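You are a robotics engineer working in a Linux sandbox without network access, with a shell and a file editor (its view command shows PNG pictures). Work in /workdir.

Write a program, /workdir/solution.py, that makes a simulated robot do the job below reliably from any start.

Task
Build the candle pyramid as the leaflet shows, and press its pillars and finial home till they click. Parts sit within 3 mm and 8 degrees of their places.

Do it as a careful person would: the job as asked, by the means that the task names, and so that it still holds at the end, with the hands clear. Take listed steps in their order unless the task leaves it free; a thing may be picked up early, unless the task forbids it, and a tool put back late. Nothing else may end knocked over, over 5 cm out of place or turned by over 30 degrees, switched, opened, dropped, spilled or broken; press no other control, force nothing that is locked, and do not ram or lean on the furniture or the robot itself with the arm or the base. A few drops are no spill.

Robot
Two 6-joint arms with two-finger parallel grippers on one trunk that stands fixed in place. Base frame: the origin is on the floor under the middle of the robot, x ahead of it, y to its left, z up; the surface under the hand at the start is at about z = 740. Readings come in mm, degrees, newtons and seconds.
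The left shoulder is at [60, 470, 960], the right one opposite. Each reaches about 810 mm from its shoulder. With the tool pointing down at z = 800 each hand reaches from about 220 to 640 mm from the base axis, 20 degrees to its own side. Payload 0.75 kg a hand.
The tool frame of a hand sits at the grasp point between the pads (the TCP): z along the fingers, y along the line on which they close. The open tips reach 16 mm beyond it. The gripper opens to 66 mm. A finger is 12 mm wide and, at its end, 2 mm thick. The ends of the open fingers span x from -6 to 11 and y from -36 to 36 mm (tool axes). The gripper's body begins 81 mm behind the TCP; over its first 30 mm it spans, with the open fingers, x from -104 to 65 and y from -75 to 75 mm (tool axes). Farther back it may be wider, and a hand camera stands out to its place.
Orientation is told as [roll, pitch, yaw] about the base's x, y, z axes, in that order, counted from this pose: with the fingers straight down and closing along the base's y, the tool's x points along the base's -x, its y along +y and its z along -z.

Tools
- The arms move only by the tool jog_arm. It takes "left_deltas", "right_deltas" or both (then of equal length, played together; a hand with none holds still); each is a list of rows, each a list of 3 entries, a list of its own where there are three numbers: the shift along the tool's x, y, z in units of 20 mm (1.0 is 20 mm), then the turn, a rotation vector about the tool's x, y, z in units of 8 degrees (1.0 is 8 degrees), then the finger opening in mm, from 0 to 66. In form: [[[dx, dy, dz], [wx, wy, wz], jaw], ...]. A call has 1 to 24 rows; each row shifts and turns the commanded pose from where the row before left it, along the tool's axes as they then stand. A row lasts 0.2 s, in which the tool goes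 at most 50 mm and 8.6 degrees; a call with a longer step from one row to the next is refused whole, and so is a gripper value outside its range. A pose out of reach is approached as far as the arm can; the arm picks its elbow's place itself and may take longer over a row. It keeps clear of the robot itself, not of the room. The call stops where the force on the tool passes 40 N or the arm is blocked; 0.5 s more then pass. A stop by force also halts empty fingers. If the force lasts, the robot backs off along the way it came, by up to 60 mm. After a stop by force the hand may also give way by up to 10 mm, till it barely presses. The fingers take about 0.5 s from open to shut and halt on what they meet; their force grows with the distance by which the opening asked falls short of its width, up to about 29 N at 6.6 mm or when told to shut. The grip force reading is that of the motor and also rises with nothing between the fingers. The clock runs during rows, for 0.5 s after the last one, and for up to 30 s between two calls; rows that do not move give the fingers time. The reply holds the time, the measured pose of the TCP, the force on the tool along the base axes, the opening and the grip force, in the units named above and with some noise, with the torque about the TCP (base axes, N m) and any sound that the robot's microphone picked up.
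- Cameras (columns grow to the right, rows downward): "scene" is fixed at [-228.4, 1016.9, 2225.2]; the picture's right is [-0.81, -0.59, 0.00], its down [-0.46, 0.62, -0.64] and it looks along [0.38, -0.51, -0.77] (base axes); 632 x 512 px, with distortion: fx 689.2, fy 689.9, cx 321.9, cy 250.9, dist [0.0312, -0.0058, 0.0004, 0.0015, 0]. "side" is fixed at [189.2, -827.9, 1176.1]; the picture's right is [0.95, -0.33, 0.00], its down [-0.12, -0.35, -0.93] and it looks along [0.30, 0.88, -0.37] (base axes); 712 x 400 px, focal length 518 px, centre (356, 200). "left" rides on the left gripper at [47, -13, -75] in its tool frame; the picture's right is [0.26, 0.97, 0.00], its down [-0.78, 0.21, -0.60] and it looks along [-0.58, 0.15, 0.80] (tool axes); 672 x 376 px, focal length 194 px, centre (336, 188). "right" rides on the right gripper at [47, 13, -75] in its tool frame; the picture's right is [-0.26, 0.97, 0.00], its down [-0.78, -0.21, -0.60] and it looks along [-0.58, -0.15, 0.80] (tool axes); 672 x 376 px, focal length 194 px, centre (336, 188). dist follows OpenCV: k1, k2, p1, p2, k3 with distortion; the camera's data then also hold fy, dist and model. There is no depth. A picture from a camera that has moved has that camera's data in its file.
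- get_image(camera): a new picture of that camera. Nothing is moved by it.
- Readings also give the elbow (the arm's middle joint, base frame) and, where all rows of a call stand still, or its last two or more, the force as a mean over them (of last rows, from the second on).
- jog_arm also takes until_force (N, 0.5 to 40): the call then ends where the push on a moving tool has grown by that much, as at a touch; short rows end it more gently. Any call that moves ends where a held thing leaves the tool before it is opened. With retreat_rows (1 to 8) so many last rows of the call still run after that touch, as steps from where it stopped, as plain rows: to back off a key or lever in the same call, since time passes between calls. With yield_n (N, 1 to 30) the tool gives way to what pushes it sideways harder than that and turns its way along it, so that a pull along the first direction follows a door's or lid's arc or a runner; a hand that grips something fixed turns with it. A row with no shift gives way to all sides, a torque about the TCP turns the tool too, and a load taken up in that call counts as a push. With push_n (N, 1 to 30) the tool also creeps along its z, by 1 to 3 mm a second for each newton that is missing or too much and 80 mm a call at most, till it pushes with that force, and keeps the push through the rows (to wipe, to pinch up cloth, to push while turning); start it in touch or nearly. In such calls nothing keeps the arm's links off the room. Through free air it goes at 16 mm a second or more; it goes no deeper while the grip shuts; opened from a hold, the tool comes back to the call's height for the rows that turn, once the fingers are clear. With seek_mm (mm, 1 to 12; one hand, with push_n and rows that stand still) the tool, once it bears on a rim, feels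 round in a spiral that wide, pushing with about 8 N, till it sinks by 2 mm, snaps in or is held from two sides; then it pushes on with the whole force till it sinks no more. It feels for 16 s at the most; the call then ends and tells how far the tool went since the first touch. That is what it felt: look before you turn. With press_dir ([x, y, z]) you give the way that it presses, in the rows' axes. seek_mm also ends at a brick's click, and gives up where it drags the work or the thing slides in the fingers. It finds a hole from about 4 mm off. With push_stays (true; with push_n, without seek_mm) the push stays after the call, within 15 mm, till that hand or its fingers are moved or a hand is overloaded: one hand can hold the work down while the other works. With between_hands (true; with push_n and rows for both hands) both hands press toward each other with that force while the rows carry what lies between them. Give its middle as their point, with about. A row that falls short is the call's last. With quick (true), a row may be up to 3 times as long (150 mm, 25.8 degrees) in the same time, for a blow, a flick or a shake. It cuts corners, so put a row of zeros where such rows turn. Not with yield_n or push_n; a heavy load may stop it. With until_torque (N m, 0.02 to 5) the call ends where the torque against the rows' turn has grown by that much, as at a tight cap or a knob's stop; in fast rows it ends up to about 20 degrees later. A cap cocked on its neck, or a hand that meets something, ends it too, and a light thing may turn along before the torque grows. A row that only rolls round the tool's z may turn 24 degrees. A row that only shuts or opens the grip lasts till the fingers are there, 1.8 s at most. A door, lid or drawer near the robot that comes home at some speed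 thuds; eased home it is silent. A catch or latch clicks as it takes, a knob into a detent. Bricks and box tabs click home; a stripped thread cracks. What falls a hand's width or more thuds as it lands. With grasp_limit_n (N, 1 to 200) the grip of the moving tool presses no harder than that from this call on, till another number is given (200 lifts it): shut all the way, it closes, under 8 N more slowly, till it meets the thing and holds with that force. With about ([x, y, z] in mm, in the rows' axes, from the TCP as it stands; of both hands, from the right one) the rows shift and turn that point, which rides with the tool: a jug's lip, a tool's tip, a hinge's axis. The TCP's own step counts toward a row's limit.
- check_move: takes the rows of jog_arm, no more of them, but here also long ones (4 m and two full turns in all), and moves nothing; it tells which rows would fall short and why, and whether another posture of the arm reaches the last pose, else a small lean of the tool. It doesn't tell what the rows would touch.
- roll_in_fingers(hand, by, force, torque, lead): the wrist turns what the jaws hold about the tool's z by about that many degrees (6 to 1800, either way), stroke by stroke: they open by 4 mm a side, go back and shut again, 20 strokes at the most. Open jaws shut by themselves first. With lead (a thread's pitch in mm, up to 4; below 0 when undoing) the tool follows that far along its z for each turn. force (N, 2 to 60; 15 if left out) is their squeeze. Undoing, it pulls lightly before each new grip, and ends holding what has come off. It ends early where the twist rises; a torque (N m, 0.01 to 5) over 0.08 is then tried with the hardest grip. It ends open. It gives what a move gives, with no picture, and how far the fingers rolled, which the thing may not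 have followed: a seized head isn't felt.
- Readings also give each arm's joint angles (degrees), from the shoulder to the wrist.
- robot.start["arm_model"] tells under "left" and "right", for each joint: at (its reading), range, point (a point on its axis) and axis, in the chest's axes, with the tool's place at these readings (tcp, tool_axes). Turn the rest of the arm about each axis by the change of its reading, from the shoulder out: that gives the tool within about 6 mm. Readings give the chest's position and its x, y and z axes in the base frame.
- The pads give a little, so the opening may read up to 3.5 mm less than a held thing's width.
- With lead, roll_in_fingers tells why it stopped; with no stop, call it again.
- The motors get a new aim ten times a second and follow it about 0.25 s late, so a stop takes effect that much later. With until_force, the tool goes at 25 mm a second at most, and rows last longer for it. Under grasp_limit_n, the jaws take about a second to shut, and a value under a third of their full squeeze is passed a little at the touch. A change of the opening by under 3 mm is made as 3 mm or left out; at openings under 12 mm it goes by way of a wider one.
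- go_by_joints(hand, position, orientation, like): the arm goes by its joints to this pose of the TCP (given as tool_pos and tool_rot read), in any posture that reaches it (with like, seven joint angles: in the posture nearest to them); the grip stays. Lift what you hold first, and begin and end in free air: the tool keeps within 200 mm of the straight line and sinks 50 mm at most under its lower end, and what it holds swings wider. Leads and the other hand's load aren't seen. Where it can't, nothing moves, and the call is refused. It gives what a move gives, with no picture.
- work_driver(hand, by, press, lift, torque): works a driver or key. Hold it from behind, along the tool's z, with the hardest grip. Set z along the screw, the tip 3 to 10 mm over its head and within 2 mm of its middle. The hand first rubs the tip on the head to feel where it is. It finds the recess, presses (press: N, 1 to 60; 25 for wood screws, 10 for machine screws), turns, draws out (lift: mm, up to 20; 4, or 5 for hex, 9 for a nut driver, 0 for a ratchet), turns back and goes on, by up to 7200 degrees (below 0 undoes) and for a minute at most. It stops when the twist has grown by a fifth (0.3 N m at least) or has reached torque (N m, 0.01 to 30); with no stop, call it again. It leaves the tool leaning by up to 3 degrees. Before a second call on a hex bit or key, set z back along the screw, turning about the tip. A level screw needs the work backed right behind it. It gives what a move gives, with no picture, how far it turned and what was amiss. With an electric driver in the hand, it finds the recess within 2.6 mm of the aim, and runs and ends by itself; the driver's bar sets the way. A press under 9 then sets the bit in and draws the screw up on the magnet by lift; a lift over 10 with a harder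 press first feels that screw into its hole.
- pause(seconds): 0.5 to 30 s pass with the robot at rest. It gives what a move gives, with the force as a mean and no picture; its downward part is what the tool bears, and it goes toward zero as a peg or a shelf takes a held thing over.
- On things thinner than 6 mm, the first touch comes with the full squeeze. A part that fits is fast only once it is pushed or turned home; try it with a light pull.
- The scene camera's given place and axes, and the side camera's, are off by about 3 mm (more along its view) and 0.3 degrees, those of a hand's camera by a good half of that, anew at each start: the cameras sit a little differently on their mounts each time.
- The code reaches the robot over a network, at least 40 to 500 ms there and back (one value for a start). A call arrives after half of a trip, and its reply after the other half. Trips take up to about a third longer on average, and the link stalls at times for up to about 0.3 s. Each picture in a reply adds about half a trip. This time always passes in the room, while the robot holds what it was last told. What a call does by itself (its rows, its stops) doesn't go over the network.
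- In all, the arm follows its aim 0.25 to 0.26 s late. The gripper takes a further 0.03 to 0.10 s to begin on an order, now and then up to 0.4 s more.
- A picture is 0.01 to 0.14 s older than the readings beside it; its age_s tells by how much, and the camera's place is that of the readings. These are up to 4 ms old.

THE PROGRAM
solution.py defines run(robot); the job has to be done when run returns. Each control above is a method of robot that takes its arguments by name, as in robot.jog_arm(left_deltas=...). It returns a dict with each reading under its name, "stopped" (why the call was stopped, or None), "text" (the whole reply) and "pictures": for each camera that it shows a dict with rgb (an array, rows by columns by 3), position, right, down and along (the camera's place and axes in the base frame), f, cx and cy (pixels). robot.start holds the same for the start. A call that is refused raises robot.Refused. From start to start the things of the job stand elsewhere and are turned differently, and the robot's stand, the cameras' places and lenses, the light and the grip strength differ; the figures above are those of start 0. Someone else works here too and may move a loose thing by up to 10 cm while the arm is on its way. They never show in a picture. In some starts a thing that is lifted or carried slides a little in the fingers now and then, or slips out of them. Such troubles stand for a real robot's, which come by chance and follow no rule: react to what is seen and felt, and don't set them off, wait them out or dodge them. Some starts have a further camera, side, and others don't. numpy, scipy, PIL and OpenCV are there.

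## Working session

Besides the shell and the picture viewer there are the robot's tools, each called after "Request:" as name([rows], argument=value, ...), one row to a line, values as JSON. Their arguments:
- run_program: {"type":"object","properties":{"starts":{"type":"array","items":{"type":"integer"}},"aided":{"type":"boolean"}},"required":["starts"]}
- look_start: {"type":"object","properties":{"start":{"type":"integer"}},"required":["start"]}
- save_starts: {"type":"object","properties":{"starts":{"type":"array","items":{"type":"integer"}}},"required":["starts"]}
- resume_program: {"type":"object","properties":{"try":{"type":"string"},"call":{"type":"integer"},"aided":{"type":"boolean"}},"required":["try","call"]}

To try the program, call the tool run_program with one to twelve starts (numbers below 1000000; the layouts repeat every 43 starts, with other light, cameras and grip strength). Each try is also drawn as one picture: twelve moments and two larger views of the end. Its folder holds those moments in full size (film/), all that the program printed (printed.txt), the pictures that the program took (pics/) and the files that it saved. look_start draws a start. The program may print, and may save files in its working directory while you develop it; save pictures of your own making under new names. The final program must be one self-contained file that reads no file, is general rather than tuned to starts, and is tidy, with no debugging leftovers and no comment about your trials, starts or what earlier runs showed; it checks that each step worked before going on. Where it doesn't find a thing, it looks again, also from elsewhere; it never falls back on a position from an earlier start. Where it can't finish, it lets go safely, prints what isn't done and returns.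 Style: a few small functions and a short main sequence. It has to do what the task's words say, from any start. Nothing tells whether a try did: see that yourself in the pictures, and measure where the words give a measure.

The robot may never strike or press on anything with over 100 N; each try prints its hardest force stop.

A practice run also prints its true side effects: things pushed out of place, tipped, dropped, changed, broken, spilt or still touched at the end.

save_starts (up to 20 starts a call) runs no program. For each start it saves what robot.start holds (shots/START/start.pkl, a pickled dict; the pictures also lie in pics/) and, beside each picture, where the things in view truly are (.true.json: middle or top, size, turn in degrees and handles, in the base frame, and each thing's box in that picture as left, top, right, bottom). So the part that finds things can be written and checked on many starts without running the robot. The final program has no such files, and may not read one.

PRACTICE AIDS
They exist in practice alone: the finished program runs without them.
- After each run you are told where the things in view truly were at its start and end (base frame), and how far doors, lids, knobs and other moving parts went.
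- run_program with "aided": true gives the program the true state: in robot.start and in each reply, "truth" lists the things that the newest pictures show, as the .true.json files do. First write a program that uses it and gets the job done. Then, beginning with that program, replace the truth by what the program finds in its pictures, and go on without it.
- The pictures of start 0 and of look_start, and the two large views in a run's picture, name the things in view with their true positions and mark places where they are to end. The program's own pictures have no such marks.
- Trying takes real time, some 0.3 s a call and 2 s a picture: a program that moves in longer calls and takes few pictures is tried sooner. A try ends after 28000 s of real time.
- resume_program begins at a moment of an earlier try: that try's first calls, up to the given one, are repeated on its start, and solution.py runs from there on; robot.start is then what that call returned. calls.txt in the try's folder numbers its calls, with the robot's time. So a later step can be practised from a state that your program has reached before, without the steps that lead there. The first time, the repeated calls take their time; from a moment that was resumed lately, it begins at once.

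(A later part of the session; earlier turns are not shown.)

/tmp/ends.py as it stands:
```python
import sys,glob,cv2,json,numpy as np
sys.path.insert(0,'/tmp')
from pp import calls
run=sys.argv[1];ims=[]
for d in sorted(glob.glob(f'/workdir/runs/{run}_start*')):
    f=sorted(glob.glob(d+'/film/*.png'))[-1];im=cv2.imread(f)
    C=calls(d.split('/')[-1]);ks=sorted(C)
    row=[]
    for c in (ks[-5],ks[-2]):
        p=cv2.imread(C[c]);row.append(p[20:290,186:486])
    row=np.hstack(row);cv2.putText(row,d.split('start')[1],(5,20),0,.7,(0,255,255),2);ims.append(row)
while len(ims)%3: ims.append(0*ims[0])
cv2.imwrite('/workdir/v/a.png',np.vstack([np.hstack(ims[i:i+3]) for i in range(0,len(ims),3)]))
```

Request:
run_program(starts=[502,503,504,505,506,507,508,509,510,511,512,513])

```text
start 502: the program ran to its end; ended at 1024 s after 663 calls; force stops 0; side effects: none; picture: runs/029_start502/film.png
truly, at the start (base frame, mm): pyramid base middle [549.0, 117.0, 755.0], turned -87.0 degrees; turntable middle [356.0, -166.0, 761.0], turned 48.0 degrees; wooden fir middle [391.0, -302.0, 776.0], turned 16.0 degrees; toadstool middle [598.0, -221.0, 770.0], turned -7.0 degrees; snowman middle [476.0, -273.0, 774.0], turned -110.0 degrees; pyramid candle middle [560.0, -93.0, 782.0], turned -89.0 degrees; pyramid candle middle [561.0, -155.0, 782.0], turned -89.0 degrees; pyramid candle middle [562.0, -217.0, 782.0], turned -89.0 degrees; pyramid candle middle [563.0, -279.0, 782.0], turned -89.0 degrees; brass spindle middle [645.0, -282.0, 817.0], turned -89.0 degrees; yoke middle [571.0, 359.0, 761.0], turned -3.0 degrees; rotor hub middle [374.0, 364.0, 762.0], turned -71.0 degrees; vane middle [376.0, 528.0, 751.0], turned -122.0 degrees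; vane middle [444.0, 470.0, 766.0], turned -93.0 degrees; vane middle [492.0, 468.0, 766.0], turned -93.0 degrees; vane middle [540.0, 465.0, 766.0], turned -93.0 degrees
truly, at the end (base frame, mm): pyramid base middle [408.0, 61.0, 755.0], turned -40.0 degrees; turntable middle [408.0, 61.0, 777.0], turned 0.0 degrees; wooden fir middle [422.0, 89.0, 807.0], turned -13.0 degrees; toadstool middle [378.0, 58.0, 800.0], turned 61.0 degrees; snowman middle [426.0, 36.0, 804.0], turned -108.0 degrees; pyramid candle middle [332.0, 48.0, 790.0], turned -54.0 degrees; pyramid candle middle [408.0, -17.0, 790.0], turned -80.0 degrees; pyramid candle middle [409.0, 139.0, 790.0], turned -98.0 degrees; pyramid candle middle [485.0, 75.0, 790.0], turned -110.0 degrees; brass spindle middle [408.0, 61.0, 846.0], turned -61.0 degrees; yoke middle [408.0, 61.0, 875.0], turned -40.0 degrees; rotor hub middle [408.0, 60.0, 914.0], turned 168.0 degrees; vane middle [390.0, 117.0, 923.0], turned 108.0 degrees; vane middle [467.0, 47.0, 923.0], turned -12.0 degrees; vane middle [349.0, 72.0, 923.0], turned 168.0 degrees; vane middle [449.0, 104.0, 924.0], turned 48.0 degrees
Setback with turntable 1: stopped in row 4 (right hand): the held thing left the tool; the commanded pose is now the measured one.
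Setback with candle 3: it isn't where it was.
The pyramid is built.

start 503: the program ran to its end; ended at 893 s after 616 calls; force stops 0; side effects: none; picture: runs/029_start503/film.png
truly, at the start (base frame, mm): pyramid base middle [572.0, 56.0, 755.0], turned -173.0 degrees; turntable middle [384.0, -129.0, 769.0], turned 17.0 degrees; wooden fir middle [355.0, -233.0, 768.0], turned 98.0 degrees; toadstool middle [519.0, -284.0, 770.0], turned 176.0 degrees; snowman middle [462.0, -285.0, 774.0], turned 3.0 degrees; pyramid candle middle [558.0, -137.0, 782.0], turned -88.0 degrees; pyramid candle middle [560.0, -199.0, 782.0], turned -88.0 degrees; pyramid candle middle [562.0, -261.0, 782.0], turned -88.0 degrees; pyramid candle middle [563.0, -323.0, 782.0], turned -88.0 degrees; brass spindle middle [646.0, -325.0, 817.0], turned -88.0 degrees; yoke middle [575.0, 330.0, 761.0], turned 2.0 degrees; rotor hub middle [374.0, 257.0, 762.0], turned 31.0 degrees; vane middle [392.0, 431.0, 766.0], turned -88.0 degrees; vane middle [440.0, 432.0, 766.0], turned -88.0 degrees; vane middle [488.0, 433.0, 766.0], turned -88.0 degrees; vane middle [536.0, 434.0, 766.0], turned -88.0 degrees
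truly, at the end (base frame, mm): pyramid base middle [408.0, 69.0, 755.0], turned 162.0 degrees; turntable middle [408.0, 70.0, 777.0], turned 1.0 degrees; wooden fir middle [377.0, 66.0, 806.0], turned 62.0 degrees; toadstool middle [426.0, 45.0, 800.0], turned -97.0 degrees; snowman middle [420.0, 98.0, 804.0], turned -22.0 degrees; pyramid candle middle [437.0, -3.0, 790.0], turned -94.0 degrees; pyramid candle middle [342.0, 28.0, 790.0], turned -61.0 degrees; pyramid candle middle [379.0, 142.0, 790.0], turned -101.0 degrees; pyramid candle middle [475.0, 111.0, 790.0], turned -119.0 degrees; brass spindle middle [408.0, 69.0, 846.0], turned -40.0 degrees; yoke middle [408.0, 69.0, 875.0], turned -18.0 degrees; rotor hub middle [408.0, 68.0, 914.0], turned 11.0 degrees; vane middle [369.0, 114.0, 924.0], turned 131.0 degrees; vane middle [388.0, 11.0, 922.0], turned -109.0 degrees; vane middle [448.0, 22.0, 922.0], turned -49.0 degrees; vane middle [428.0, 125.0, 924.0], turned 71.0 degrees
The pyramid is built.

start 504: the program ran to its end; ended at 1136 s after 672 calls; force stops 0; side effects: none; picture: runs/029_start504/film.png
truly, at the start (base frame, mm): pyramid base middle [534.0, 82.0, 755.0], turned 177.0 degrees; turntable middle [420.0, -119.0, 769.0], turned 148.0 degrees; wooden fir middle [353.0, -324.0, 768.0], turned 139.0 degrees; toadstool middle [477.0, -333.0, 770.0], turned -60.0 degrees; snowman middle [521.0, -245.0, 774.0], turned 14.0 degrees; pyramid candle middle [560.0, -138.0, 782.0], turned -91.0 degrees; pyramid candle middle [559.0, -200.0, 782.0], turned -91.0 degrees; pyramid candle middle [559.0, -262.0, 782.0], turned -91.0 degrees; pyramid candle middle [558.0, -324.0, 782.0], turned -91.0 degrees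; brass spindle middle [640.0, -329.0, 817.0], turned -91.0 degrees; yoke middle [578.0, 336.0, 761.0], turned 10.0 degrees; rotor hub middle [389.0, 282.0, 762.0], turned -94.0 degrees; vane middle [383.0, 408.0, 766.0], turned -80.0 degrees; vane middle [430.0, 416.0, 766.0], turned -80.0 degrees; vane middle [477.0, 425.0, 766.0], turned -80.0 degrees; vane middle [524.0, 433.0, 766.0], turned -80.0 degrees
truly, at the end (base frame, mm): pyramid base middle [410.0, 76.0, 755.0], turned 143.0 degrees; turntable middle [410.0, 76.0, 777.0], turned 111.0 degrees; wooden fir middle [427.0, 101.0, 806.0], turned 94.0 degrees; toadstool middle [379.0, 78.0, 801.0], turned -85.0 degrees; snowman middle [423.0, 48.0, 804.0], turned 125.0 degrees; pyramid candle middle [333.0, 58.0, 790.0], turned -72.0 degrees; pyramid candle middle [413.0, -2.0, 790.0], turned -72.0 degrees; pyramid candle middle [406.0, 154.0, 790.0], turned 11.0 degrees; pyramid candle middle [486.0, 93.0, 790.0], turned -124.0 degrees; brass spindle middle [410.0, 76.0, 846.0], turned -36.0 degrees; yoke middle [410.0, 76.0, 875.0], turned -37.0 degrees; rotor hub middle [411.0, 76.0, 914.0], turned -109.0 degrees; vane middle [450.0, 31.0, 923.0], turned -49.0 degrees; vane middle [470.0, 87.0, 922.0], turned 11.0 degrees; vane middle [371.0, 121.0, 923.0], turned 131.0 degrees; vane middle [352.0, 65.0, 924.0], turned -169.0 degrees
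Setback with candle 3: it isn't where it was.
The pyramid is built.

start 505: the program ran to its end; ended at 1313 s after 896 calls; force stops 1, the hardest at 41 N; side effects: none; picture: runs/029_start505/film.png
truly, at the start (base frame, mm): pyramid base middle [568.0, -25.0, 755.0], turned -95.0 degrees; turntable middle [392.0, -255.0, 769.0], turned -159.0 degrees; wooden fir middle [357.0, -365.0, 768.0], turned 142.0 degrees; toadstool middle [491.0, -450.0, 770.0], turned -104.0 degrees; snowman middle [589.0, -438.0, 774.0], turned 29.0 degrees; pyramid candle middle [555.0, -236.0, 782.0], turned -91.0 degrees; pyramid candle middle [554.0, -298.0, 782.0], turned -91.0 degrees; pyramid candle middle [552.0, -360.0, 782.0], turned -91.0 degrees; pyramid candle middle [551.0, -422.0, 782.0], turned -91.0 degrees; brass spindle middle [633.0, -427.0, 817.0], turned -91.0 degrees; yoke middle [572.0, 224.0, 761.0], turned 8.0 degrees; rotor hub middle [378.0, 133.0, 762.0], turned -106.0 degrees; vane middle [347.0, 352.0, 749.0], turned -117.0 degrees; vane middle [427.0, 310.0, 766.0], turned -82.0 degrees; vane middle [474.0, 316.0, 766.0], turned -82.0 degrees; vane middle [522.0, 323.0, 766.0], turned -82.0 degrees
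truly, at the end (base frame, mm): pyramid base middle [417.0, -28.0, 755.0], turned -62.0 degrees; turntable middle [417.0, -28.0, 777.0], turned -74.0 degrees; wooden fir middle [398.0, -52.0, 807.0], turned -81.0 degrees; toadstool middle [447.0, -33.0, 800.0], turned 6.0 degrees; snowman middle [406.0, 0.0, 804.0], turned 119.0 degrees; pyramid candle middle [447.0, 44.0, 790.0], turned -30.0 degrees; pyramid candle middle [493.0, -44.0, 790.0], turned -42.0 degrees; pyramid candle middle [341.0, -12.0, 790.0], turned -14.0 degrees; pyramid candle middle [387.0, -100.0, 790.0], turned -51.0 degrees; brass spindle middle [417.0, -28.0, 846.0], turned 5.0 degrees; yoke middle [417.0, -28.0, 875.0], turned -62.0 degrees; rotor hub middle [418.0, -29.0, 914.0], turned -106.0 degrees; vane middle [476.0, -14.0, 922.0], turned 14.0 degrees; vane middle [401.0, -87.0, 923.0], turned -106.0 degrees; vane middle [359.0, -43.0, 924.0], turned -166.0 degrees; vane middle [376.0, 15.0, 924.0], turned 134.0 degrees
Setback with the base: it didn't stay where it was put.
Setback with the click of pillar 2: it didn't click.
Setback with vane 5: it didn't stay where it was put.
Setback with vane 6: it isn't where it was.
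Setback with vane 6: it isn't where it was.
Setback with vane 6: it isn't where it was.
Setback with the click of finial 1: it didn't click.
The pyramid is built.

start 506: the program ran to its end; ended at 1141 s after 628 calls; force stops 0; side effects: none; picture: runs/029_start506/film.png
truly, at the start (base frame, mm): pyramid base middle [575.0, 11.0, 755.0], turned -94.0 degrees; turntable middle [397.0, -210.0, 769.0], turned 113.0 degrees; wooden fir middle [388.0, -412.0, 776.0], turned -110.0 degrees; toadstool middle [474.0, -387.0, 770.0], turned -172.0 degrees; snowman middle [424.0, -337.0, 774.0], turned 84.0 degrees; pyramid candle middle [516.0, -201.0, 782.0], turned -84.0 degrees; pyramid candle middle [523.0, -263.0, 782.0], turned -84.0 degrees; pyramid candle middle [530.0, -324.0, 782.0], turned -84.0 degrees; pyramid candle middle [537.0, -386.0, 782.0], turned -84.0 degrees; brass spindle middle [619.0, -381.0, 817.0], turned -84.0 degrees; yoke middle [570.0, 243.0, 761.0], turned -1.0 degrees; rotor hub middle [378.0, 234.0, 762.0], turned -166.0 degrees; vane middle [392.0, 352.0, 766.0], turned -91.0 degrees; vane middle [440.0, 351.0, 766.0], turned -91.0 degrees; vane middle [488.0, 350.0, 766.0], turned -91.0 degrees; vane middle [536.0, 349.0, 766.0], turned -91.0 degrees
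truly, at the end (base frame, mm): pyramid base middle [404.0, 15.0, 755.0], turned -36.0 degrees; turntable middle [404.0, 16.0, 777.0], turned 172.0 degrees; wooden fir middle [390.0, 43.0, 807.0], turned -138.0 degrees; toadstool middle [388.0, -10.0, 800.0], turned -88.0 degrees; snowman middle [435.0, 14.0, 804.0], turned 175.0 degrees; pyramid candle middle [480.0, 35.0, 790.0], turned -28.0 degrees; pyramid candle middle [399.0, 93.0, 790.0], turned -3.0 degrees; pyramid candle middle [329.0, -3.0, 790.0], turned -5.0 degrees; pyramid candle middle [410.0, -62.0, 790.0], turned -9.0 degrees; brass spindle middle [405.0, 15.0, 846.0], turned -40.0 degrees; yoke middle [404.0, 15.0, 875.0], turned -36.0 degrees; rotor hub middle [405.0, 14.0, 914.0], turned -115.0 degrees; vane middle [345.0, 8.0, 923.0], turned -175.0 degrees; vane middle [429.0, 69.0, 924.0], turned 65.0 degrees; vane middle [465.0, 19.0, 923.0], turned 5.0 degrees; vane middle [369.0, 63.0, 924.0], turned 125.0 degrees
Setback with the base: out of reach.
The pyramid is built.

start 507: the program ran to its end; ended at 1416 s after 892 calls; force stops 0; side effects: none; picture: runs/029_start507/film.png
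truly, at the start (base frame, mm): pyramid base middle [554.0, -51.0, 755.0], turned -167.0 degrees; turntable middle [393.0, -283.0, 769.0], turned 1.0 degrees; wooden fir middle [380.0, -452.0, 776.0], turned -152.0 degrees; toadstool middle [571.0, -555.0, 750.0], turned -20.0 degrees; snowman middle [583.0, -390.0, 774.0], turned 116.0 degrees; pyramid candle middle [545.0, -240.0, 782.0], turned -90.0 degrees; pyramid candle middle [545.0, -302.0, 782.0], turned -90.0 degrees; pyramid candle middle [545.0, -364.0, 782.0], turned -90.0 degrees; pyramid candle middle [545.0, -426.0, 782.0], turned -90.0 degrees; brass spindle middle [627.0, -430.0, 817.0], turned -90.0 degrees; yoke middle [570.0, 215.0, 761.0], turned 0.0 degrees; rotor hub middle [425.0, 225.0, 762.0], turned 101.0 degrees; vane middle [390.0, 320.0, 766.0], turned -90.0 degrees; vane middle [438.0, 320.0, 766.0], turned -90.0 degrees; vane middle [486.0, 320.0, 766.0], turned -90.0 degrees; vane middle [534.0, 320.0, 766.0], turned -90.0 degrees
truly, at the end (base frame, mm): pyramid base middle [406.0, -18.0, 755.0], turned 143.0 degrees; turntable middle [406.0, -18.0, 777.0], turned -30.0 degrees; wooden fir middle [431.0, -1.0, 807.0], turned -167.0 degrees; toadstool middle [378.0, -6.0, 801.0], turned -39.0 degrees; snowman middle [409.0, -49.0, 804.0], turned -150.0 degrees; pyramid candle middle [401.0, 60.0, 790.0], turned -108.0 degrees; pyramid candle middle [482.0, 0.0, 790.0], turned -102.0 degrees; pyramid candle middle [411.0, -97.0, 790.0], turned -51.0 degrees; pyramid candle middle [330.0, -37.0, 790.0], turned -53.0 degrees; brass spindle middle [406.0, -19.0, 846.0], turned -47.0 degrees; yoke middle [406.0, -19.0, 875.0], turned -37.0 degrees; rotor hub middle [406.0, -19.0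, 914.0], turned -142.0 degrees; vane middle [359.0, -57.0, 923.0], turned -142.0 degrees; vane middle [415.0, -79.0, 923.0], turned -82.0 degrees; vane middle [398.0, 40.0, 923.0], turned 98.0 degrees; vane middle [350.0, 3.0, 923.0], turned 158.0 degrees
Setback with vane 4: out of reach.
Setback with vane 4: the hub isn't where it was.
Setback with hub 1: it didn't stay where it was put.
Setback with finial 1: the fingers are held up.
The pyramid is built.

start 508: the program ran to its end; ended at 917 s after 594 calls; force stops 0; side effects: none; picture: runs/029_start508/film.png
truly, at the start (base frame, mm): pyramid base middle [504.0, 100.0, 755.0], turned -172.0 degrees; turntable middle [336.0, -120.0, 769.0], turned 144.0 degrees; wooden fir middle [327.0, -282.0, 776.0], turned 111.0 degrees; toadstool middle [440.0, -288.0, 770.0], turned 30.0 degrees; snowman middle [408.0, -213.0, 774.0], turned 136.0 degrees; pyramid candle middle [480.0, -99.0, 782.0], turned -88.0 degrees; pyramid candle middle [482.0, -161.0, 782.0], turned -88.0 degrees; pyramid candle middle [483.0, -223.0, 782.0], turned -88.0 degrees; pyramid candle middle [485.0, -285.0, 782.0], turned -88.0 degrees; brass spindle middle [568.0, -287.0, 817.0], turned -88.0 degrees; yoke middle [520.0, 365.0, 761.0], turned 0.0 degrees; rotor hub middle [372.0, 280.0, 762.0], turned 10.0 degrees; vane middle [346.0, 441.0, 751.0], turned -17.0 degrees; vane middle [305.0, 356.0, 752.0], turned -98.0 degrees; vane middle [385.0, 531.0, 759.0], turned -162.0 degrees; vane middle [484.0, 470.0, 766.0], turned -90.0 degrees
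truly, at the end (base frame, mm): pyramid base middle [354.0, 83.0, 755.0], turned 142.0 degrees; turntable middle [354.0, 83.0, 777.0], turned 99.0 degrees; wooden fir middle [376.0, 105.0, 807.0], turned 73.0 degrees; toadstool middle [324.0, 91.0, 800.0], turned 114.0 degrees; snowman middle [362.0, 53.0, 804.0], turned 97.0 degrees; pyramid candle middle [356.0, 5.0, 790.0], turned -75.0 degrees; pyramid candle middle [278.0, 67.0, 790.0], turned -88.0 degrees; pyramid candle middle [430.0, 100.0, 790.0], turned -16.0 degrees; pyramid candle middle [352.0, 161.0, 790.0], turned -127.0 degrees; brass spindle middle [354.0, 83.0, 846.0], turned -47.0 degrees; yoke middle [354.0, 83.0, 875.0], turned -38.0 degrees; rotor hub middle [354.0, 83.0, 914.0], turned -93.0 degrees; vane middle [405.0, 50.0, 923.0], turned -33.0 degrees; vane middle [303.0, 115.0, 923.0], turned 147.0 degrees; vane middle [300.0, 55.0, 923.0], turned -153.0 degrees; vane middle [407.0, 111.0, 923.0], turned 27.0 degrees
The pyramid is built.

start 509: the program ran to its end; ended at 967 s after 566 calls; force stops 0; side effects: none; picture: runs/029_start509/film.png
truly, at the start (base frame, mm): pyramid base middle [511.0, 23.0, 755.0], turned -97.0 degrees; turntable middle [378.0, -162.0, 769.0], turned 64.0 degrees; wooden fir middle [442.0, -262.0, 776.0], turned 89.0 degrees; toadstool middle [375.0, -396.0, 770.0], turned -144.0 degrees; snowman middle [523.0, -316.0, 774.0], turned 1.0 degrees; pyramid candle middle [507.0, -195.0, 782.0], turned -101.0 degrees; pyramid candle middle [494.0, -255.0, 782.0], turned -101.0 degrees; pyramid candle middle [482.0, -316.0, 782.0], turned -101.0 degrees; pyramid candle middle [470.0, -377.0, 782.0], turned -101.0 degrees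; brass spindle middle [550.0, -397.0, 817.0], turned -101.0 degrees; yoke middle [531.0, 261.0, 761.0], turned 2.0 degrees; rotor hub middle [317.0, 210.0, 760.0], turned 119.0 degrees; vane middle [347.0, 359.0, 766.0], turned -88.0 degrees; vane middle [395.0, 361.0, 766.0], turned -88.0 degrees; vane middle [443.0, 363.0, 766.0], turned -88.0 degrees; vane middle [491.0, 365.0, 766.0], turned -88.0 degrees
truly, at the end (base frame, mm): pyramid base middle [367.0, 33.0, 755.0], turned -71.0 degrees; turntable middle [367.0, 33.0, 777.0], turned 51.0 degrees; wooden fir middle [354.0, 60.0, 807.0], turned 53.0 degrees; toadstool middle [350.0, 7.0, 800.0], turned -179.0 degrees; snowman middle [398.0, 31.0, 804.0], turned 83.0 degrees; pyramid candle middle [440.0, 5.0, 790.0], turned -118.0 degrees; pyramid candle middle [408.0, 100.0, 790.0], turned -118.0 degrees; pyramid candle middle [327.0, -34.0, 790.0], turned -89.0 degrees; pyramid candle middle [294.0, 60.0, 790.0], turned -90.0 degrees; brass spindle middle [367.0, 32.0, 846.0], turned -78.0 degrees; yoke middle [367.0, 32.0, 875.0], turned -71.0 degrees; rotor hub middle [368.0, 32.0, 914.0], turned -159.0 degrees; vane middle [378.0, 91.0, 923.0], turned 81.0 degrees; vane middle [424.0, 53.0, 923.0], turned 21.0 degrees; vane middle [312.0, 10.0, 923.0], turned -159.0 degrees; vane middle [414.0, -6.0, 922.0], turned -39.0 degrees
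The pyramid is built.

start 510: the program ran to its end; ended at 954 s after 687 calls; force stops 0; side effects: none; picture: runs/029_start510/film.png
truly, at the start (base frame, mm): pyramid base middle [573.0, 4.0, 755.0], turned -96.0 degrees; turntable middle [349.0, -185.0, 760.0], turned -119.0 degrees; wooden fir middle [356.0, -361.0, 768.0], turned 131.0 degrees; toadstool middle [455.0, -428.0, 762.0], turned 168.0 degrees; snowman middle [591.0, -424.0, 766.0], turned -164.0 degrees; pyramid candle middle [545.0, -190.0, 782.0], turned -90.0 degrees; pyramid candle middle [545.0, -252.0, 782.0], turned -90.0 degrees; pyramid candle middle [545.0, -314.0, 782.0], turned -90.0 degrees; pyramid candle middle [545.0, -376.0, 782.0], turned -90.0 degrees; brass spindle middle [627.0, -380.0, 817.0], turned -90.0 degrees; yoke middle [570.0, 265.0, 761.0], turned 0.0 degrees; rotor hub middle [374.0, 202.0, 762.0], turned 138.0 degrees; vane middle [390.0, 370.0, 766.0], turned -90.0 degrees; vane middle [438.0, 370.0, 766.0], turned -90.0 degrees; vane middle [486.0, 370.0, 766.0], turned -90.0 degrees; vane middle [534.0, 370.0, 766.0], turned -90.0 degrees
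truly, at the end (base frame, mm): pyramid base middle [422.0, 9.0, 755.0], turned -72.0 degrees; turntable middle [422.0, 9.0, 777.0], turned 121.0 degrees; wooden fir middle [435.0, 37.0, 806.0], turned -151.0 degrees; toadstool middle [391.0, 6.0, 801.0], turned -77.0 degrees; snowman middle [440.0, -16.0, 804.0], turned -141.0 degrees; pyramid candle middle [350.0, 39.0, 790.0], turned -81.0 degrees; pyramid candle middle [494.0, -20.0, 790.0], turned -84.0 degrees; pyramid candle middle [380.0, -57.0, 790.0], turned -69.0 degrees; pyramid candle middle [463.0, 75.0, 790.0], turned -94.0 degrees; brass spindle middle [422.0, 9.0, 846.0], turned -34.0 degrees; yoke middle [422.0, 9.0, 875.0], turned -72.0 degrees; rotor hub middle [423.0, 9.0, 914.0], turned 82.0 degrees; vane middle [367.0, -13.0, 924.0], turned -159.0 degrees; vane middle [376.0, 47.0, 924.0], turned 142.0 degrees; vane middle [432.0, 68.0, 923.0], turned 82.0 degrees; vane middle [470.0, -29.0, 922.0], turned -38.0 degrees
The pyramid is built.

start 511: the program ran to its end; ended at 248 s after 126 calls; force stops 0; side effects: none; picture: runs/029_start511/film.png
truly, at the start (base frame, mm): pyramid base middle [555.0, -49.0, 755.0], turned -110.0 degrees; turntable middle [404.0, -251.0, 769.0], turned 54.0 degrees; wooden fir middle [368.0, -376.0, 776.0], turned 47.0 degrees; toadstool middle [364.0, -572.0, 750.0], turned -172.0 degrees; snowman middle [451.0, -346.0, 774.0], turned 26.0 degrees; pyramid candle middle [539.0, -239.0, 782.0], turned -92.0 degrees; pyramid candle middle [537.0, -301.0, 782.0], turned -92.0 degrees; pyramid candle middle [534.0, -363.0, 782.0], turned -92.0 degrees; pyramid candle middle [531.0, -425.0, 782.0], turned -92.0 degrees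; brass spindle middle [613.0, -432.0, 817.0], turned -92.0 degrees; yoke middle [569.0, 204.0, 761.0], turned -7.0 degrees; rotor hub middle [376.0, 145.0, 762.0], turned -55.0 degrees; vane middle [403.0, 329.0, 766.0], turned -97.0 degrees; vane middle [450.0, 324.0, 766.0], turned -97.0 degrees; vane middle [498.0, 318.0, 766.0], turned -97.0 degrees; vane middle [546.0, 313.0, 766.0], turned -97.0 degrees
truly, at the end (base frame, mm): pyramid base middle [555.0, -49.0, 755.0], turned -110.0 degrees; turntable middle [404.0, -251.0, 769.0], turned 54.0 degrees; wooden fir middle [368.0, -376.0, 776.0], turned 47.0 degrees; toadstool middle [364.0, -572.0, 750.0], turned -172.0 degrees; snowman middle [451.0, -346.0, 774.0], turned 26.0 degrees; pyramid candle middle [539.0, -239.0, 782.0], turned -92.0 degrees; pyramid candle middle [537.0, -301.0, 782.0], turned -92.0 degrees; pyramid candle middle [534.0, -363.0, 782.0], turned -92.0 degrees; pyramid candle middle [531.0, -425.0, 782.0], turned -92.0 degrees; brass spindle middle [613.0, -432.0, 817.0], turned -92.0 degrees; yoke middle [569.0, 204.0, 761.0], turned -7.0 degrees; rotor hub middle [376.0, 145.0, 762.0], turned -55.0 degrees; vane middle [403.0, 329.0, 766.0], turned -97.0 degrees; vane middle [450.0, 324.0, 766.0], turned -97.0 degrees; vane middle [498.0, 318.0, 766.0], turned -97.0 degrees; vane middle [546.0, 313.0, 766.0], turned -97.0 degrees
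Not done: finding all the parts, and what comes after.

start 512: the program ran to its end; ended at 920 s after 655 calls; force stops 0; side effects: none; picture: runs/029_start512/film.png
truly, at the start (base frame, mm): pyramid base middle [517.0, 1.0, 755.0], turned -83.0 degrees; turntable middle [382.0, -203.0, 769.0], turned -33.0 degrees; wooden fir middle [335.0, -311.0, 776.0], turned -101.0 degrees; toadstool middle [403.0, -334.0, 770.0], turned -70.0 degrees; snowman middle [451.0, -330.0, 774.0], turned -90.0 degrees; pyramid candle middle [517.0, -195.0, 782.0], turned -90.0 degrees; pyramid candle middle [517.0, -257.0, 782.0], turned -90.0 degrees; pyramid candle middle [516.0, -319.0, 782.0], turned -90.0 degrees; pyramid candle middle [516.0, -381.0, 782.0], turned -90.0 degrees; brass spindle middle [598.0, -385.0, 817.0], turned -90.0 degrees; yoke middle [532.0, 279.0, 761.0], turned -2.0 degrees; rotor hub middle [358.0, 197.0, 762.0], turned 116.0 degrees; vane middle [321.0, 384.0, 754.0], turned -57.0 degrees; vane middle [404.0, 389.0, 766.0], turned -92.0 degrees; vane middle [452.0, 388.0, 766.0], turned -92.0 degrees; vane middle [500.0, 386.0, 766.0], turned -92.0 degrees
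truly, at the end (base frame, mm): pyramid base middle [367.0, 3.0, 755.0], turned -63.0 degrees; turntable middle [367.0, 3.0, 777.0], turned -70.0 degrees; wooden fir middle [354.0, 31.0, 806.0], turned -7.0 degrees; toadstool middle [350.0, -23.0, 801.0], turned 36.0 degrees; snowman middle [398.0, 0.0, 804.0], turned 20.0 degrees; pyramid candle middle [397.0, 74.0, 790.0], turned -16.0 degrees; pyramid candle middle [443.0, -15.0, 790.0], turned -13.0 degrees; pyramid candle middle [290.0, 20.0, 790.0], turned -13.0 degrees; pyramid candle middle [336.0, -69.0, 790.0], turned -42.0 degrees; brass spindle middle [367.0, 2.0, 846.0], turned -50.0 degrees; yoke middle [367.0, 2.0, 875.0], turned -63.0 degrees; rotor hub middle [368.0, 1.0, 914.0], turned 179.0 degrees; vane middle [340.0, 54.0, 924.0], turned 119.0 degrees; vane middle [337.0, -50.0, 923.0], turned -121.0 degrees; vane middle [308.0, 3.0, 924.0], turned 179.0 degrees; vane middle [400.0, 52.0, 923.0], turned 59.0 degrees
Setback with the base: it didn't stay where it was put.
Setback with vane 3: its stand came along.
Setback with vane 6: it isn't where it was.
Setback with vane 6: the hands can't meet.
The pyramid is built.

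start 513: the program ran to its end; ended at 1390 s after 780 calls; force stops 0; side effects: none; picture: runs/029_start513/film.png
truly, at the start (base frame, mm): pyramid base middle [515.0, -11.0, 755.0], turned 83.0 degrees; turntable middle [317.0, -159.0, 769.0], turned 50.0 degrees; wooden fir middle [612.0, -230.0, 768.0], turned -167.0 degrees; toadstool middle [444.0, -394.0, 770.0], turned 76.0 degrees; snowman middle [395.0, -350.0, 774.0], turned -113.0 degrees; pyramid candle middle [495.0, -190.0, 782.0], turned -90.0 degrees; pyramid candle middle [495.0, -252.0, 782.0], turned -90.0 degrees; pyramid candle middle [495.0, -314.0, 782.0], turned -90.0 degrees; pyramid candle middle [495.0, -376.0, 782.0], turned -90.0 degrees; brass spindle middle [577.0, -380.0, 817.0], turned -90.0 degrees; yoke middle [520.0, 265.0, 761.0], turned 0.0 degrees; rotor hub middle [600.0, 203.0, 762.0], turned 113.0 degrees; vane middle [340.0, 370.0, 766.0], turned -90.0 degrees; vane middle [388.0, 370.0, 766.0], turned -90.0 degrees; vane middle [436.0, 370.0, 766.0], turned -90.0 degrees; vane middle [484.0, 370.0, 766.0], turned -90.0 degrees
truly, at the end (base frame, mm): pyramid base middle [361.0, 23.0, 755.0], turned 120.0 degrees; turntable middle [361.0, 23.0, 777.0], turned 5.0 degrees; wooden fir middle [371.0, 52.0, 806.0], turned -64.0 degrees; toadstool middle [330.0, 18.0, 801.0], turned 61.0 degrees; snowman middle [380.0, -1.0, 804.0], turned 37.0 degrees; pyramid candle middle [387.0, 97.0, 790.0], turned -11.0 degrees; pyramid candle middle [438.0, 10.0, 790.0], turned -25.0 degrees; pyramid candle middle [283.0, 37.0, 790.0], turned -6.0 degrees; pyramid candle middle [334.0, -50.0, 790.0], turned -18.0 degrees; brass spindle middle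 [361.0, 24.0, 846.0], turned -22.0 degrees; yoke middle [361.0, 24.0, 875.0], turned -60.0 degrees; rotor hub middle [361.0, 24.0, 914.0], turned 48.0 degrees; vane middle [343.0, 81.0, 923.0], turned 108.0 degrees; vane middle [321.0, -20.0, 924.0], turned -132.0 degrees; vane middle [303.0, 37.0, 923.0], turned 168.0 degrees; vane middle [420.0, 11.0, 923.0], turned -12.0 degrees
Setback with the base: it didn't stay where it was put.
Setback with fir 1: the fingers are held up.
Setback with fir 1: the fingers are held up.
Setback with vane 1: it isn't where it was.
Setback with vane 2: it isn't where it was.
Setback with vane 2: it isn't where it was.
Setback with vane 2: out of reach.
The pyramid is built.
```

```bash
cd /workdir; export OMP_NUM_THREADS=1 OPENBLAS_NUM_THREADS=1; python3 /tmp/ends.py 029; cat runs/029_start511/printed.txt; ls runs/029_start511 runs/029_start511/pics | head -120
```

```text
Not done: finding all the parts, and what comes after.
runs/029_start511:
calls.txt
film
film.png
pics
printed.txt
solution.py

runs/029_start511/pics:
000_left.json
000_left.png
000_right.json
000_right.png
000_scene.json
000_scene.png
000_side.json
000_side.png
003_right.json
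003_right.png
005_right.json
005_right.png
008_right.json
008_right.png
010_right.json
010_right.png
012_right.json
012_right.png
015_right.json
015_right.png
017_left.json
017_left.png
019_left.json
019_left.png
022_left.json
022_left.png
024_left.json
024_left.png
026_left.json
026_left.png
029_left.json
029_left.png
032_right.json
032_right.png
034_right.json
034_right.png
037_right.json
037_right.png
039_right.json
039_right.png
042_right.json
042_right.png
044_right.json
044_right.png
047_right.json
047_right.png
049_right.json
049_right.png
052_right.json
052_right.png
054_right.json
054_right.png
057_right.json
057_right.png
059_right.json
059_right.png
063_left.json
063_left.png
066_left.json
066_left.png
068_left.json
068_left.png
071_left.json
071_left.png
073_left.json
073_left.png
076_left.json
076_left.png
078_left.json
078_left.png
081_left.json
081_left.png
083_left.json
083_left.png
086_left.json
086_left.png
088_left.json
088_left.png
090_left.json
090_left.png
094_right.json
094_right.png
096_right.json
096_right.png
099_right.json
099_right.png
101_right.json
101_right.png
103_right.json
103_right.png
106_right.json
106_right.png
108_right.json
108_right.png
110_right.json
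110_right.png
113_right.json
113_right.png
115_right.json
115_right.png
117_right.json
117_right.png
120_right.json
120_right.png
123_left.json
123_left.png
125_left.json
125_left.png
128_left.json
128_left.png
130_left.json
```

View /workdir/runs/029_start511/film.png

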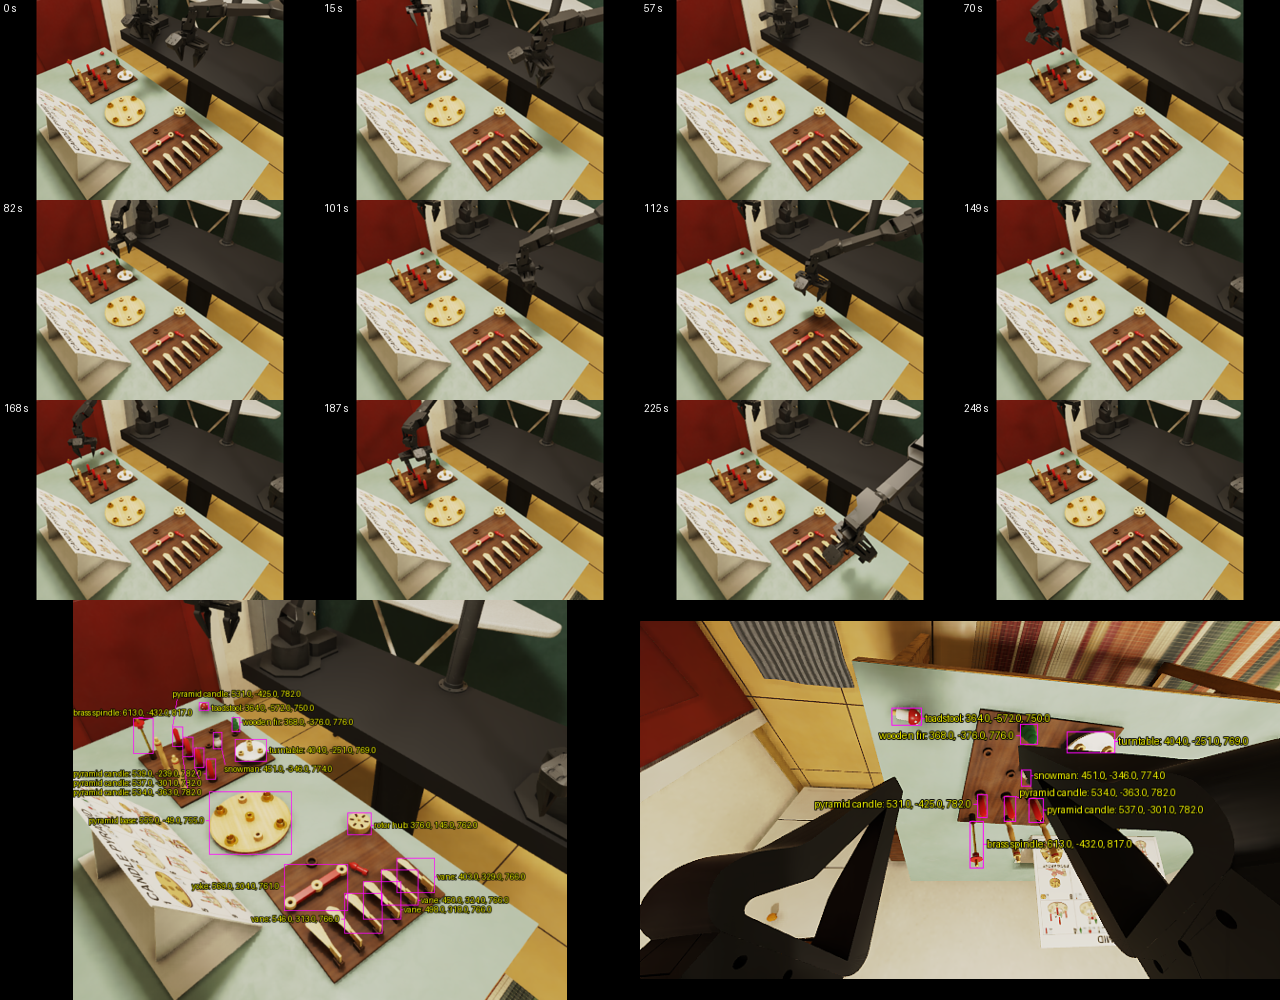

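```bash
cd /workdir; cat /tmp/replay.py; sed -n 1,60p /tmp/t104.py; grep -n "def \|^class \|^[A-Z_, ]* = " src/p8*.py | head -100
```

```text
"""replay a run of the built file from its pictures (readings are rebuilt from the next picture of that hand)"""
import sys;sys.path.insert(0,'/workdir');sys.path.insert(0,'/tmp')
import lib
from lib import *
from pp import calls
import glob
def pic(p):
    j=json.load(open(p[:-4]+'.json'));j['rgb']=cv2.imread(p)[...,::-1].copy();return j
class Stop(Exception): pass
class Rep:
    Refused=KeyboardInterrupt
    def __init__(s,run,last):
        s.C=calls(run);s.n=0;s.last=last;d=f'/workdir/runs/{run}/pics/';s.kinds={int(l.split()[0]):l.split()[3] for l in open(f'/workdir/runs/{run}/calls.txt')}
        s.mount={h:pose((47,sg*13,-75),Rotation.from_matrix(np.array([(-.26*sg,.97,0),(-.78,-.21*sg,-.6),(-.58,-.15*sg,.8)]).T).as_matrix()) for h,sg in (('left',-1),('right',1))}
        s.start={'pictures':{h:pic(d+f'000_{h}.png') for h in s.mount}};s.q={};s.cmd={}
        for h in s.mount:
            T=camera_pose(s.start['pictures'][h])@inverse(s.mount[h]);s.start.update(s.rd(h,T,66));s.q[h]=joint_solution(inverse(shift(*SHOULDERS[h]))@T);s.cmd[h]=joint_frames(s.q[h]+friction_band(s.q[h])[0])[-1]
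    def rd(s,h,T,w): return {h+'_tool_pos':T[:3,3],h+'_tool_rot':Rotation.from_matrix(T[:3,:3]*[-1,1,-1]).as_euler('xyz',degrees=True),h+'_width':w,h+'_contact_force':[0,0,0],'stopped':None,'text':''}
    def tick(s,k):
        s.n+=1
        if s.n>s.last or s.kinds[s.n]!=k: raise Stop(s.n,k,s.kinds[s.n])
    def jog_arm(s,**k):
        s.tick('jog_arm');h=list(k)[0][:-7];q=s.q[h]
        for d,w,o in k[h+'_deltas']:
            s.cmd[h]=s.cmd[h]@nudged(np.eye(4),np.r_[np.array(d)*20,np.array(w)*8])
            u=joint_solution(s.cmd[h]);mid,half=friction_band(u-friction_band(u)[0]);q=np.clip(q,u-mid-half,u-mid+half)
        T=shift(*SHOULDERS[h])@joint_frames(q)[-1]
        if s.n+1 in s.C and h in s.C[s.n+1]:
            T2=camera_pose(pic(s.C[s.n+1]))@inverse(s.mount[h]);e=step_between(T,T2)
            if np.linalg.norm(e)>12: print('  !! off',s.n,e)
            T=T2;q=joint_solution(inverse(shift(*SHOULDERS[h]))@T)
        s.q[h]=q;a=[a for a in s.shop.arms if a.side==h][0]
        return s.rd(h,T,o if o else a.grip.width-1)
    def get_image(s,camera):
        while s.kinds[s.n+1]!='get_image': s.n+=1;print('  (skip)')
        s.tick('get_image');return {'pictures':{camera:pic(s.C[s.n])}}
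def replay(run,last,keep=None):
    R=Rep(run,last);lib.G['log']=lambda *a:print(R.n,*a) if not keep or any(k in str(a) for k in keep) else None
    shop=R.shop=Workshop(R)
    try: find_things(shop);build(shop)
    except Stop as e: print('stop',e)
    return shop,R
if __name__=='__main__': replay(sys.argv[1],int(sys.argv[2]),sys.argv[3].split(',') if len(sys.argv)>3 else None)
from replay import *
import time
for run in sys.argv[1:]:
    old=[]
    for l in open(f'/workdir/runs/{run}/out.txt'):
        if not l.startswith('[25 '): continue
        m=re.search(r'found (\w+) \[([^\]]*)\] \[([^\]]*)\]',l)
        if m: old.append((m[1],np.array(m[2].split(),float),np.array(m[3].split(),float)))
        elif 'found' in l: old.append((l.split('found')[1].split()[0],None,None))
    R=Rep(run,26);new=[]
    lib.G['log']=lambda *a:new.append(a[1:]) if a[0]=='found' else None
    shop=R.shop=Workshop(R);t=time.time()
    try: shop.survey((0,0,0,0,0))
    except Exception as e: print('EXC',repr(e))
    out=[]
    for k,m,u in old:
        c=[(np.linalg.norm(m-b),angle_between(u,v)) for kk,b,v in new if kk==k and b is not None and m is not None]
        if m is None: out.append(k+' oldNone')
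        elif not c or min(c)[0]>5 or min(c)[1]>20: out.append('%s %s %s new %s'%(k,m,u,[(b,v) for kk,b,v in new if kk==k]))
    print(run,len(old),len(new),'%.0fs'%(time.time()-t),'missing',[b.kind for b in shop.missing],'leaf',shop.one('leaflet').T[:3,3].round(),out,flush=True)
3:LOOSE_KINDS = ["base", "turntable", "hub"] + ["vane"] * 6 + ["fir", "toadstool", "snowman", "finial"]
4:ON_STANDS = {
9:SURVEY = [(370, 155, 945, -15, -10), (330, 165, 945, -30, 0), (500, 240, 945, -100, -35),
11:PARKED, PARKED_OVER_TABLE = (300, 500, 990, -20, 10), (460, 450, 965, -10, 10)
12:SPINNING = ("turntable", "hub")
13:LEAFLET_FOOT = 5.0
14:FLAT = (10, 10, 0.05, 0.02, 0.02, 3)
15:ROUGHLY = (2.5, 2.5, 1, 3, 3, 3)
16:NUDGE = (5, 5, 2, 8, 8, 8)
17:SLIP = (4, 0.4, 6, 3, 12, 3)
18:RATTLE = (1, 1, 1, 4, 3, 3)
19:SPIN = (0.3, 0.3, 0.1, 0.5, 0.5, 3)
20:SEEN, FAINT, BORNE_OUT, WELL_BORNE_OUT = 18, 0.19, 0.27, 0.42
23:def own_side(arm, x, y, z, heading, tilt):
29:def laid_flat(T):
33:def pooled(scores, bodies):
40:def turned_by(body, angle):
49:class Workshop:
52:    def __init__(self, robot):
58:    def bodies(self):
62:    def all(self, kind):
65:    def one(self, kind):
68:    def other(self, arm):
71:    def around(self, arm):
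75:    def obstacles(self, *without):
79:    def in_the_way(self, arm):
83:    def settle(self, body, parent, T, sigma, frame=None):
92:    def lose(self, body):
97:    def travel(self, arm, T, opening=None, wanted=None):
106:    def go(self, arm, T):
113:    def fit(self, view, wanted):
119:    def look(self, arm):
134:    def family(self, body):
138:    def let_spin(self, body):
144:    def confirm(self, view, body, sigma, frame=None):
152:    def stands_out(self, view, body):
157:    def try_moved(self, view, body, change, sigma, frame=None):
175:    def follow_spin(self, view, body):
179:        def try_turns(yaws, enough):
180:            def shown(yaw):
193:    def track(self, view, body):
207:    def turn_round(self, view, body):
219:    def look_at(self, point, distance, arms=None):
223:                T = tool_pose(0, 0, 0, bearing(point - arm.stand.T[:3, 3]) + swing, tilt)
233:    def look_across(self, arm, point):
243:        def hindrance(k):
259:    def look_again(self, body):
272:    def find_missing(self):
280:    def survey(self, offset):
304:    def refit(self, view, wanted):
313:    def placed(views):
316:    def find_board(self, arm, views):
334:    def link_arms(self, right_views, left_views):
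354:    def find_leaflet(self, views):
360:    def find_standing_vanes(self, views):
368:    def on_table(self, xy, margin):
376:    def fall_risk(self, xy):
381:    def search(self, views, area=SEARCH_AREA, kinds=None):
```

```bash
cd /workdir; sed -n 140,330p src/p6_fit.py
```

```text
class Sweep:
    """For a grid of points over the table: how clearly the views show each colour there, unexplained."""

    def __init__(self, views, bodies, area=SEARCH_AREA, levels=9):
        self.xy = np.moveaxis(np.mgrid[area[0]:area[1]:CELL, area[2]:area[3]:CELL], 0, -1)
        self.size = self.xy.shape[:2]
        self.allowed = np.ones(self.size, bool)
        self.floor = floor_heights(bodies, self.xy.reshape(-1, 2))
        ground = np.c_[self.xy.reshape(-1, 2), self.floor].astype(np.float32)
        self.news, weights = np.zeros((levels, len(ground), BLACK + 1), np.float32), np.full((levels, len(ground)), 0.3)
        for view in views:
            fit, painted = COLOUR_FIT[view.code.ravel()], view.paint(bodies).reshape(-1, 1)
            expected = np.maximum(np.take_along_axis(fit, painted, 1), (painted == WOOD) * fit[:, BLADE:BLADE + 1])
            news, free = fit - expected, (view.paint(view.hand).ravel() == TABLE) & (painted[:, 0] <= WOOD)
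            news[:, TABLE] = expected[:, 0]
            for level in range(levels):
                points = apply(inverse(view.T), ground + UP * LEVEL * (level + 0.5))
                uv = view.pixels(points)
                seen = np.flatnonzero(view.inside(uv) & (points[:, 2] > 20))
                pixel = np.round(uv[seen]).astype(int) @ [1, view.size[0]]
                weight = free[pixel] * np.minimum(300 ** 2 / (points[seen] ** 2).sum(1), 1.5)
                self.news[level, seen] += news[pixel] * weight[:, None].astype(np.float32)
                weights[level, seen] += weight
        self.news /= weights[..., None]

    def erase(self, body):
        """Take the evidence around a body as explained."""
        cells = np.round((apply(body.T, body.shape.skin(CELL)[0])[:, :2] - self.xy[0, 0]) / CELL).astype(int)
        taken = np.zeros(self.size, np.uint8)
        taken[tuple(np.clip(cells, 0, np.array(self.size) - 1).T)] = 1
        self.news[:, cv2.dilate(taken, np.ones((3, 3))).ravel() > 0, TABLE + 1:] = 0

    def locate(self, lost, views, others):
        """A lost thing as the views bear it out, or None. Each round tries the next likeliest spots."""
        kind, shape, tried = lost.kind, lost.shape, []
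        for count in (4, 8, 6, 6, 6, 6, 6):
            guesses = [T for T in self.guesses(kind, count) if not any(alike(kind, T, other) for other in tried)]
            tried += guesses
            body, score = best_fit(kind, guesses + [lost.T] * (count == 4), views, others)
            if score > 0.3 and kind in TWINS:
                body, score = better_twin(body, score, views, others)
            if score > (0.3 if kind in SUPPORTS else GOOD_FIT):
                self.erase(body)
                return body
            for T in tried if count > 4 else ():
                self.allowed &= np.linalg.norm(self.xy - apply(T, shape.middle)[:2], axis=-1) > 12 + shape.radius / 4
        return None

    def table_outline(self):
        """The convex outline of the area in which the views show the table and the known bodies."""
        known = cv2.blur(self.news[0, :, TABLE].reshape(self.size), (5, 5)) > 0.55
        _, labels, stats, _ = cv2.connectedComponentsWithStats(known.astype(np.uint8))
        return cv2.convexHull(self.xy[labels == 1 + stats[1:, cv2.CC_STAT_AREA].argmax()].astype(np.float32))[:, 0]

    def likely_cells(self, kind, news, main):
        """The cells worth trying: amid patches of a thing's main colour, and on any of a part's colours, as it may be thin."""
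        window = (int(SHAPES[kind].radius / CELL) | 1,) * 2
        patches = cv2.blur(news[..., main].max(0).reshape(self.size), window) * self.allowed
        cells = np.argsort((0.6 * cv2.dilate(patches, np.ones(window)) - patches - 10 * self.allowed).ravel())[:1500]
        if kind in SUPPORTS or kind in SQUARED:
            return cells
        specks = cv2.blur(news[:2].max((0, 2)).reshape(self.size), (3, 3)) + 10 * self.allowed
        return np.union1d(cells, np.argsort(-specks.ravel())[:700])

    def guesses(self, kind, count):
        """The best few resting poses of a thing, with its middle over an allowed cell."""
        shape = SHAPES[kind]
        points, colours = shape.skin(shape.radius / 9)
        used, colours = np.unique(colours, return_inverse=True)
        news = self.news[..., used].reshape(len(self.news), *self.size, -1)
        width = int(min(np.median(np.ptp(shape.vertices, axis=0)), 60) / CELL) | 1
        around = np.array([cv2.blur(np.maximum(level, 0), (2 * width + 1,) * 2) for level in news])
        news = news - 0.6 * around.reshape(news.shape)
        news[:, [0, -1]] = news[:, :, [0, -1]] = 0
        news = news.reshape(len(news), -1, len(used))
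        cells, found = self.likely_cells(kind, news, np.bincount(colours).argmax()), []
        for T in resting_poses(kind):
            at = apply(T, points)
            pick = np.flatnonzero(at[:, 2] < LEVEL * len(news))
            pick = pick[::len(pick) // 90 + 1]
            spots = np.stack(np.divmod(cells, self.size[1]), -1)[:, None] + np.round(at[pick, :2] / CELL).astype(int)
            index = np.clip(spots, 0, np.array(self.size) - 1) @ [self.size[1], 1]
            score = news[(at[pick, 2] / LEVEL).astype(int), index, colours[pick]].mean(1)
            found += [(score[k], cells[k], T) for k in np.argsort(-score)[:count * 4]]
        best = []
        for _, cell, T in sorted(found, key=lambda guess: -guess[0])[:300]:
            T = shift(*self.xy.reshape(-1, 2)[cell], self.floor[cell]) @ T
            if len(best) < count and not any(alike(kind, T, other) for other in best):
                best.append(T)
        return best


def depth_inside(outline, xy):
    """How far points lie inside a convex outline."""
    inward = unit(np.roll(outline, -1, 0) - outline)[:, ::-1] * [-1, 1]
    return (xy @ inward.T - (inward * outline).sum(1)).min(-1)


def alike(kind, A, B):
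    """Whether two poses of a thing are so close that a fit would bring them together."""
    shape = SHAPES[kind]
    apart = np.linalg.norm(apply(A, shape.middle) - apply(B, shape.middle))
    axes = (0, 2) if kind == "vane" else (2,)
    return apart < 8 + shape.radius / 4 and all(angle_between(A[:3, k], B[:3, k]) < 28 for k in axes)


def best_views(views, point, count):
    """The views that show a point best."""
    def worth(view):
        around = view.project(point + 12 * np.vstack([np.eye(3), -np.eye(3)]))
        free = view.inside(around, 4) & (view.cast(around, view.hand)[1] < 0)
        return free.mean() / np.linalg.norm(point - view.T[:3, 3]) * (apply(inverse(view.T), point)[2] > 0)
    ranked = sorted(((worth(view), k) for k, view in enumerate(views)), reverse=True)
    return [views[k] for value, k in ranked[:count] if value > 0.3 * ranked[0][0]]


def colour_share(body, views, others, rival=None):
    """The share of a body's visible surface (outside a rival) that has its colour, which no other body accounts for."""
    points = apply(body.T, body.shape.skin(body.shape.radius / (25 if rival else 10))[0])
    if rival:
        points = points[rival.shape.gaps(apply(inverse(rival.T), points)) > 2.5]
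    total, count = 0.0, 5
    for view in views:
        uv = view.project(points)
        uv = uv[view.inside(uv)]
        _, owner, colour, _ = view.cast(uv, [body] + others + view.hand)
        uv, colour = uv[owner == 0], colour[owner == 0]
        total += (view.agreement(uv, colour) - 0.7 * view.agreement(uv, view.cast(uv, others)[2])).sum()
        count += len(uv)
    return total / count


def best_yaw(body, views):
    """The turn about its own axis at which a body's cups, sockets or slots show best."""
    points, colours = body.shape.skin(2.5)
    detail = colours != np.bincount(colours).argmax()

    def shown(yaw):
        at = apply(body.T @ turn("z", yaw), points[detail])
        return sum(view.agreement(view.project(at), colours[detail]).sum() for view in views)
    return max(range(-PERIODS[body.kind] // 2, PERIODS[body.kind] // 2, 3), key=shown)


def best_fit(kind, guesses, views, others):
    """Fit each guessed pose to the views; returns the best body and its score."""
    best = (None, -1.0)
    for T in guesses:
        body = Body(kind, T)
        chosen = best_views(views, body.middle, 4)
        score = fit_alone(body, chosen, others)
        if kind in PERIODS:
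            body.local = body.local @ turn("z", best_yaw(body, chosen))
            score = fit_alone(body, chosen, others)
        score = math.sqrt(score * max(colour_share(body, chosen, others), 0))
        if kind not in SQUARED and apply(body.T, body.shape.vertices)[:, 2].min() < TABLE_Z - 8:
            score = 0.0
        best = max(best, (body, score), key=lambda fit: fit[1])
    return best


def better_twin(body, score, views, others, margin=0.0):
    """A fitted body and its score, or the same the other way round where the views favour that."""
    twin, twin_score = best_fit(body.kind, [body.T @ TWINS[body.kind]], views, others)
    chosen = best_views(views, body.middle, 4)
    gain = twin_score - score + colour_share(twin, chosen, others, body) - colour_share(body, chosen, others, twin)
    log("  twin", body.kind, round(score, 2), round(twin_score, 2), round(gain, 2))  #dev
    return (twin, twin_score) if gain > margin else (body, score)
```

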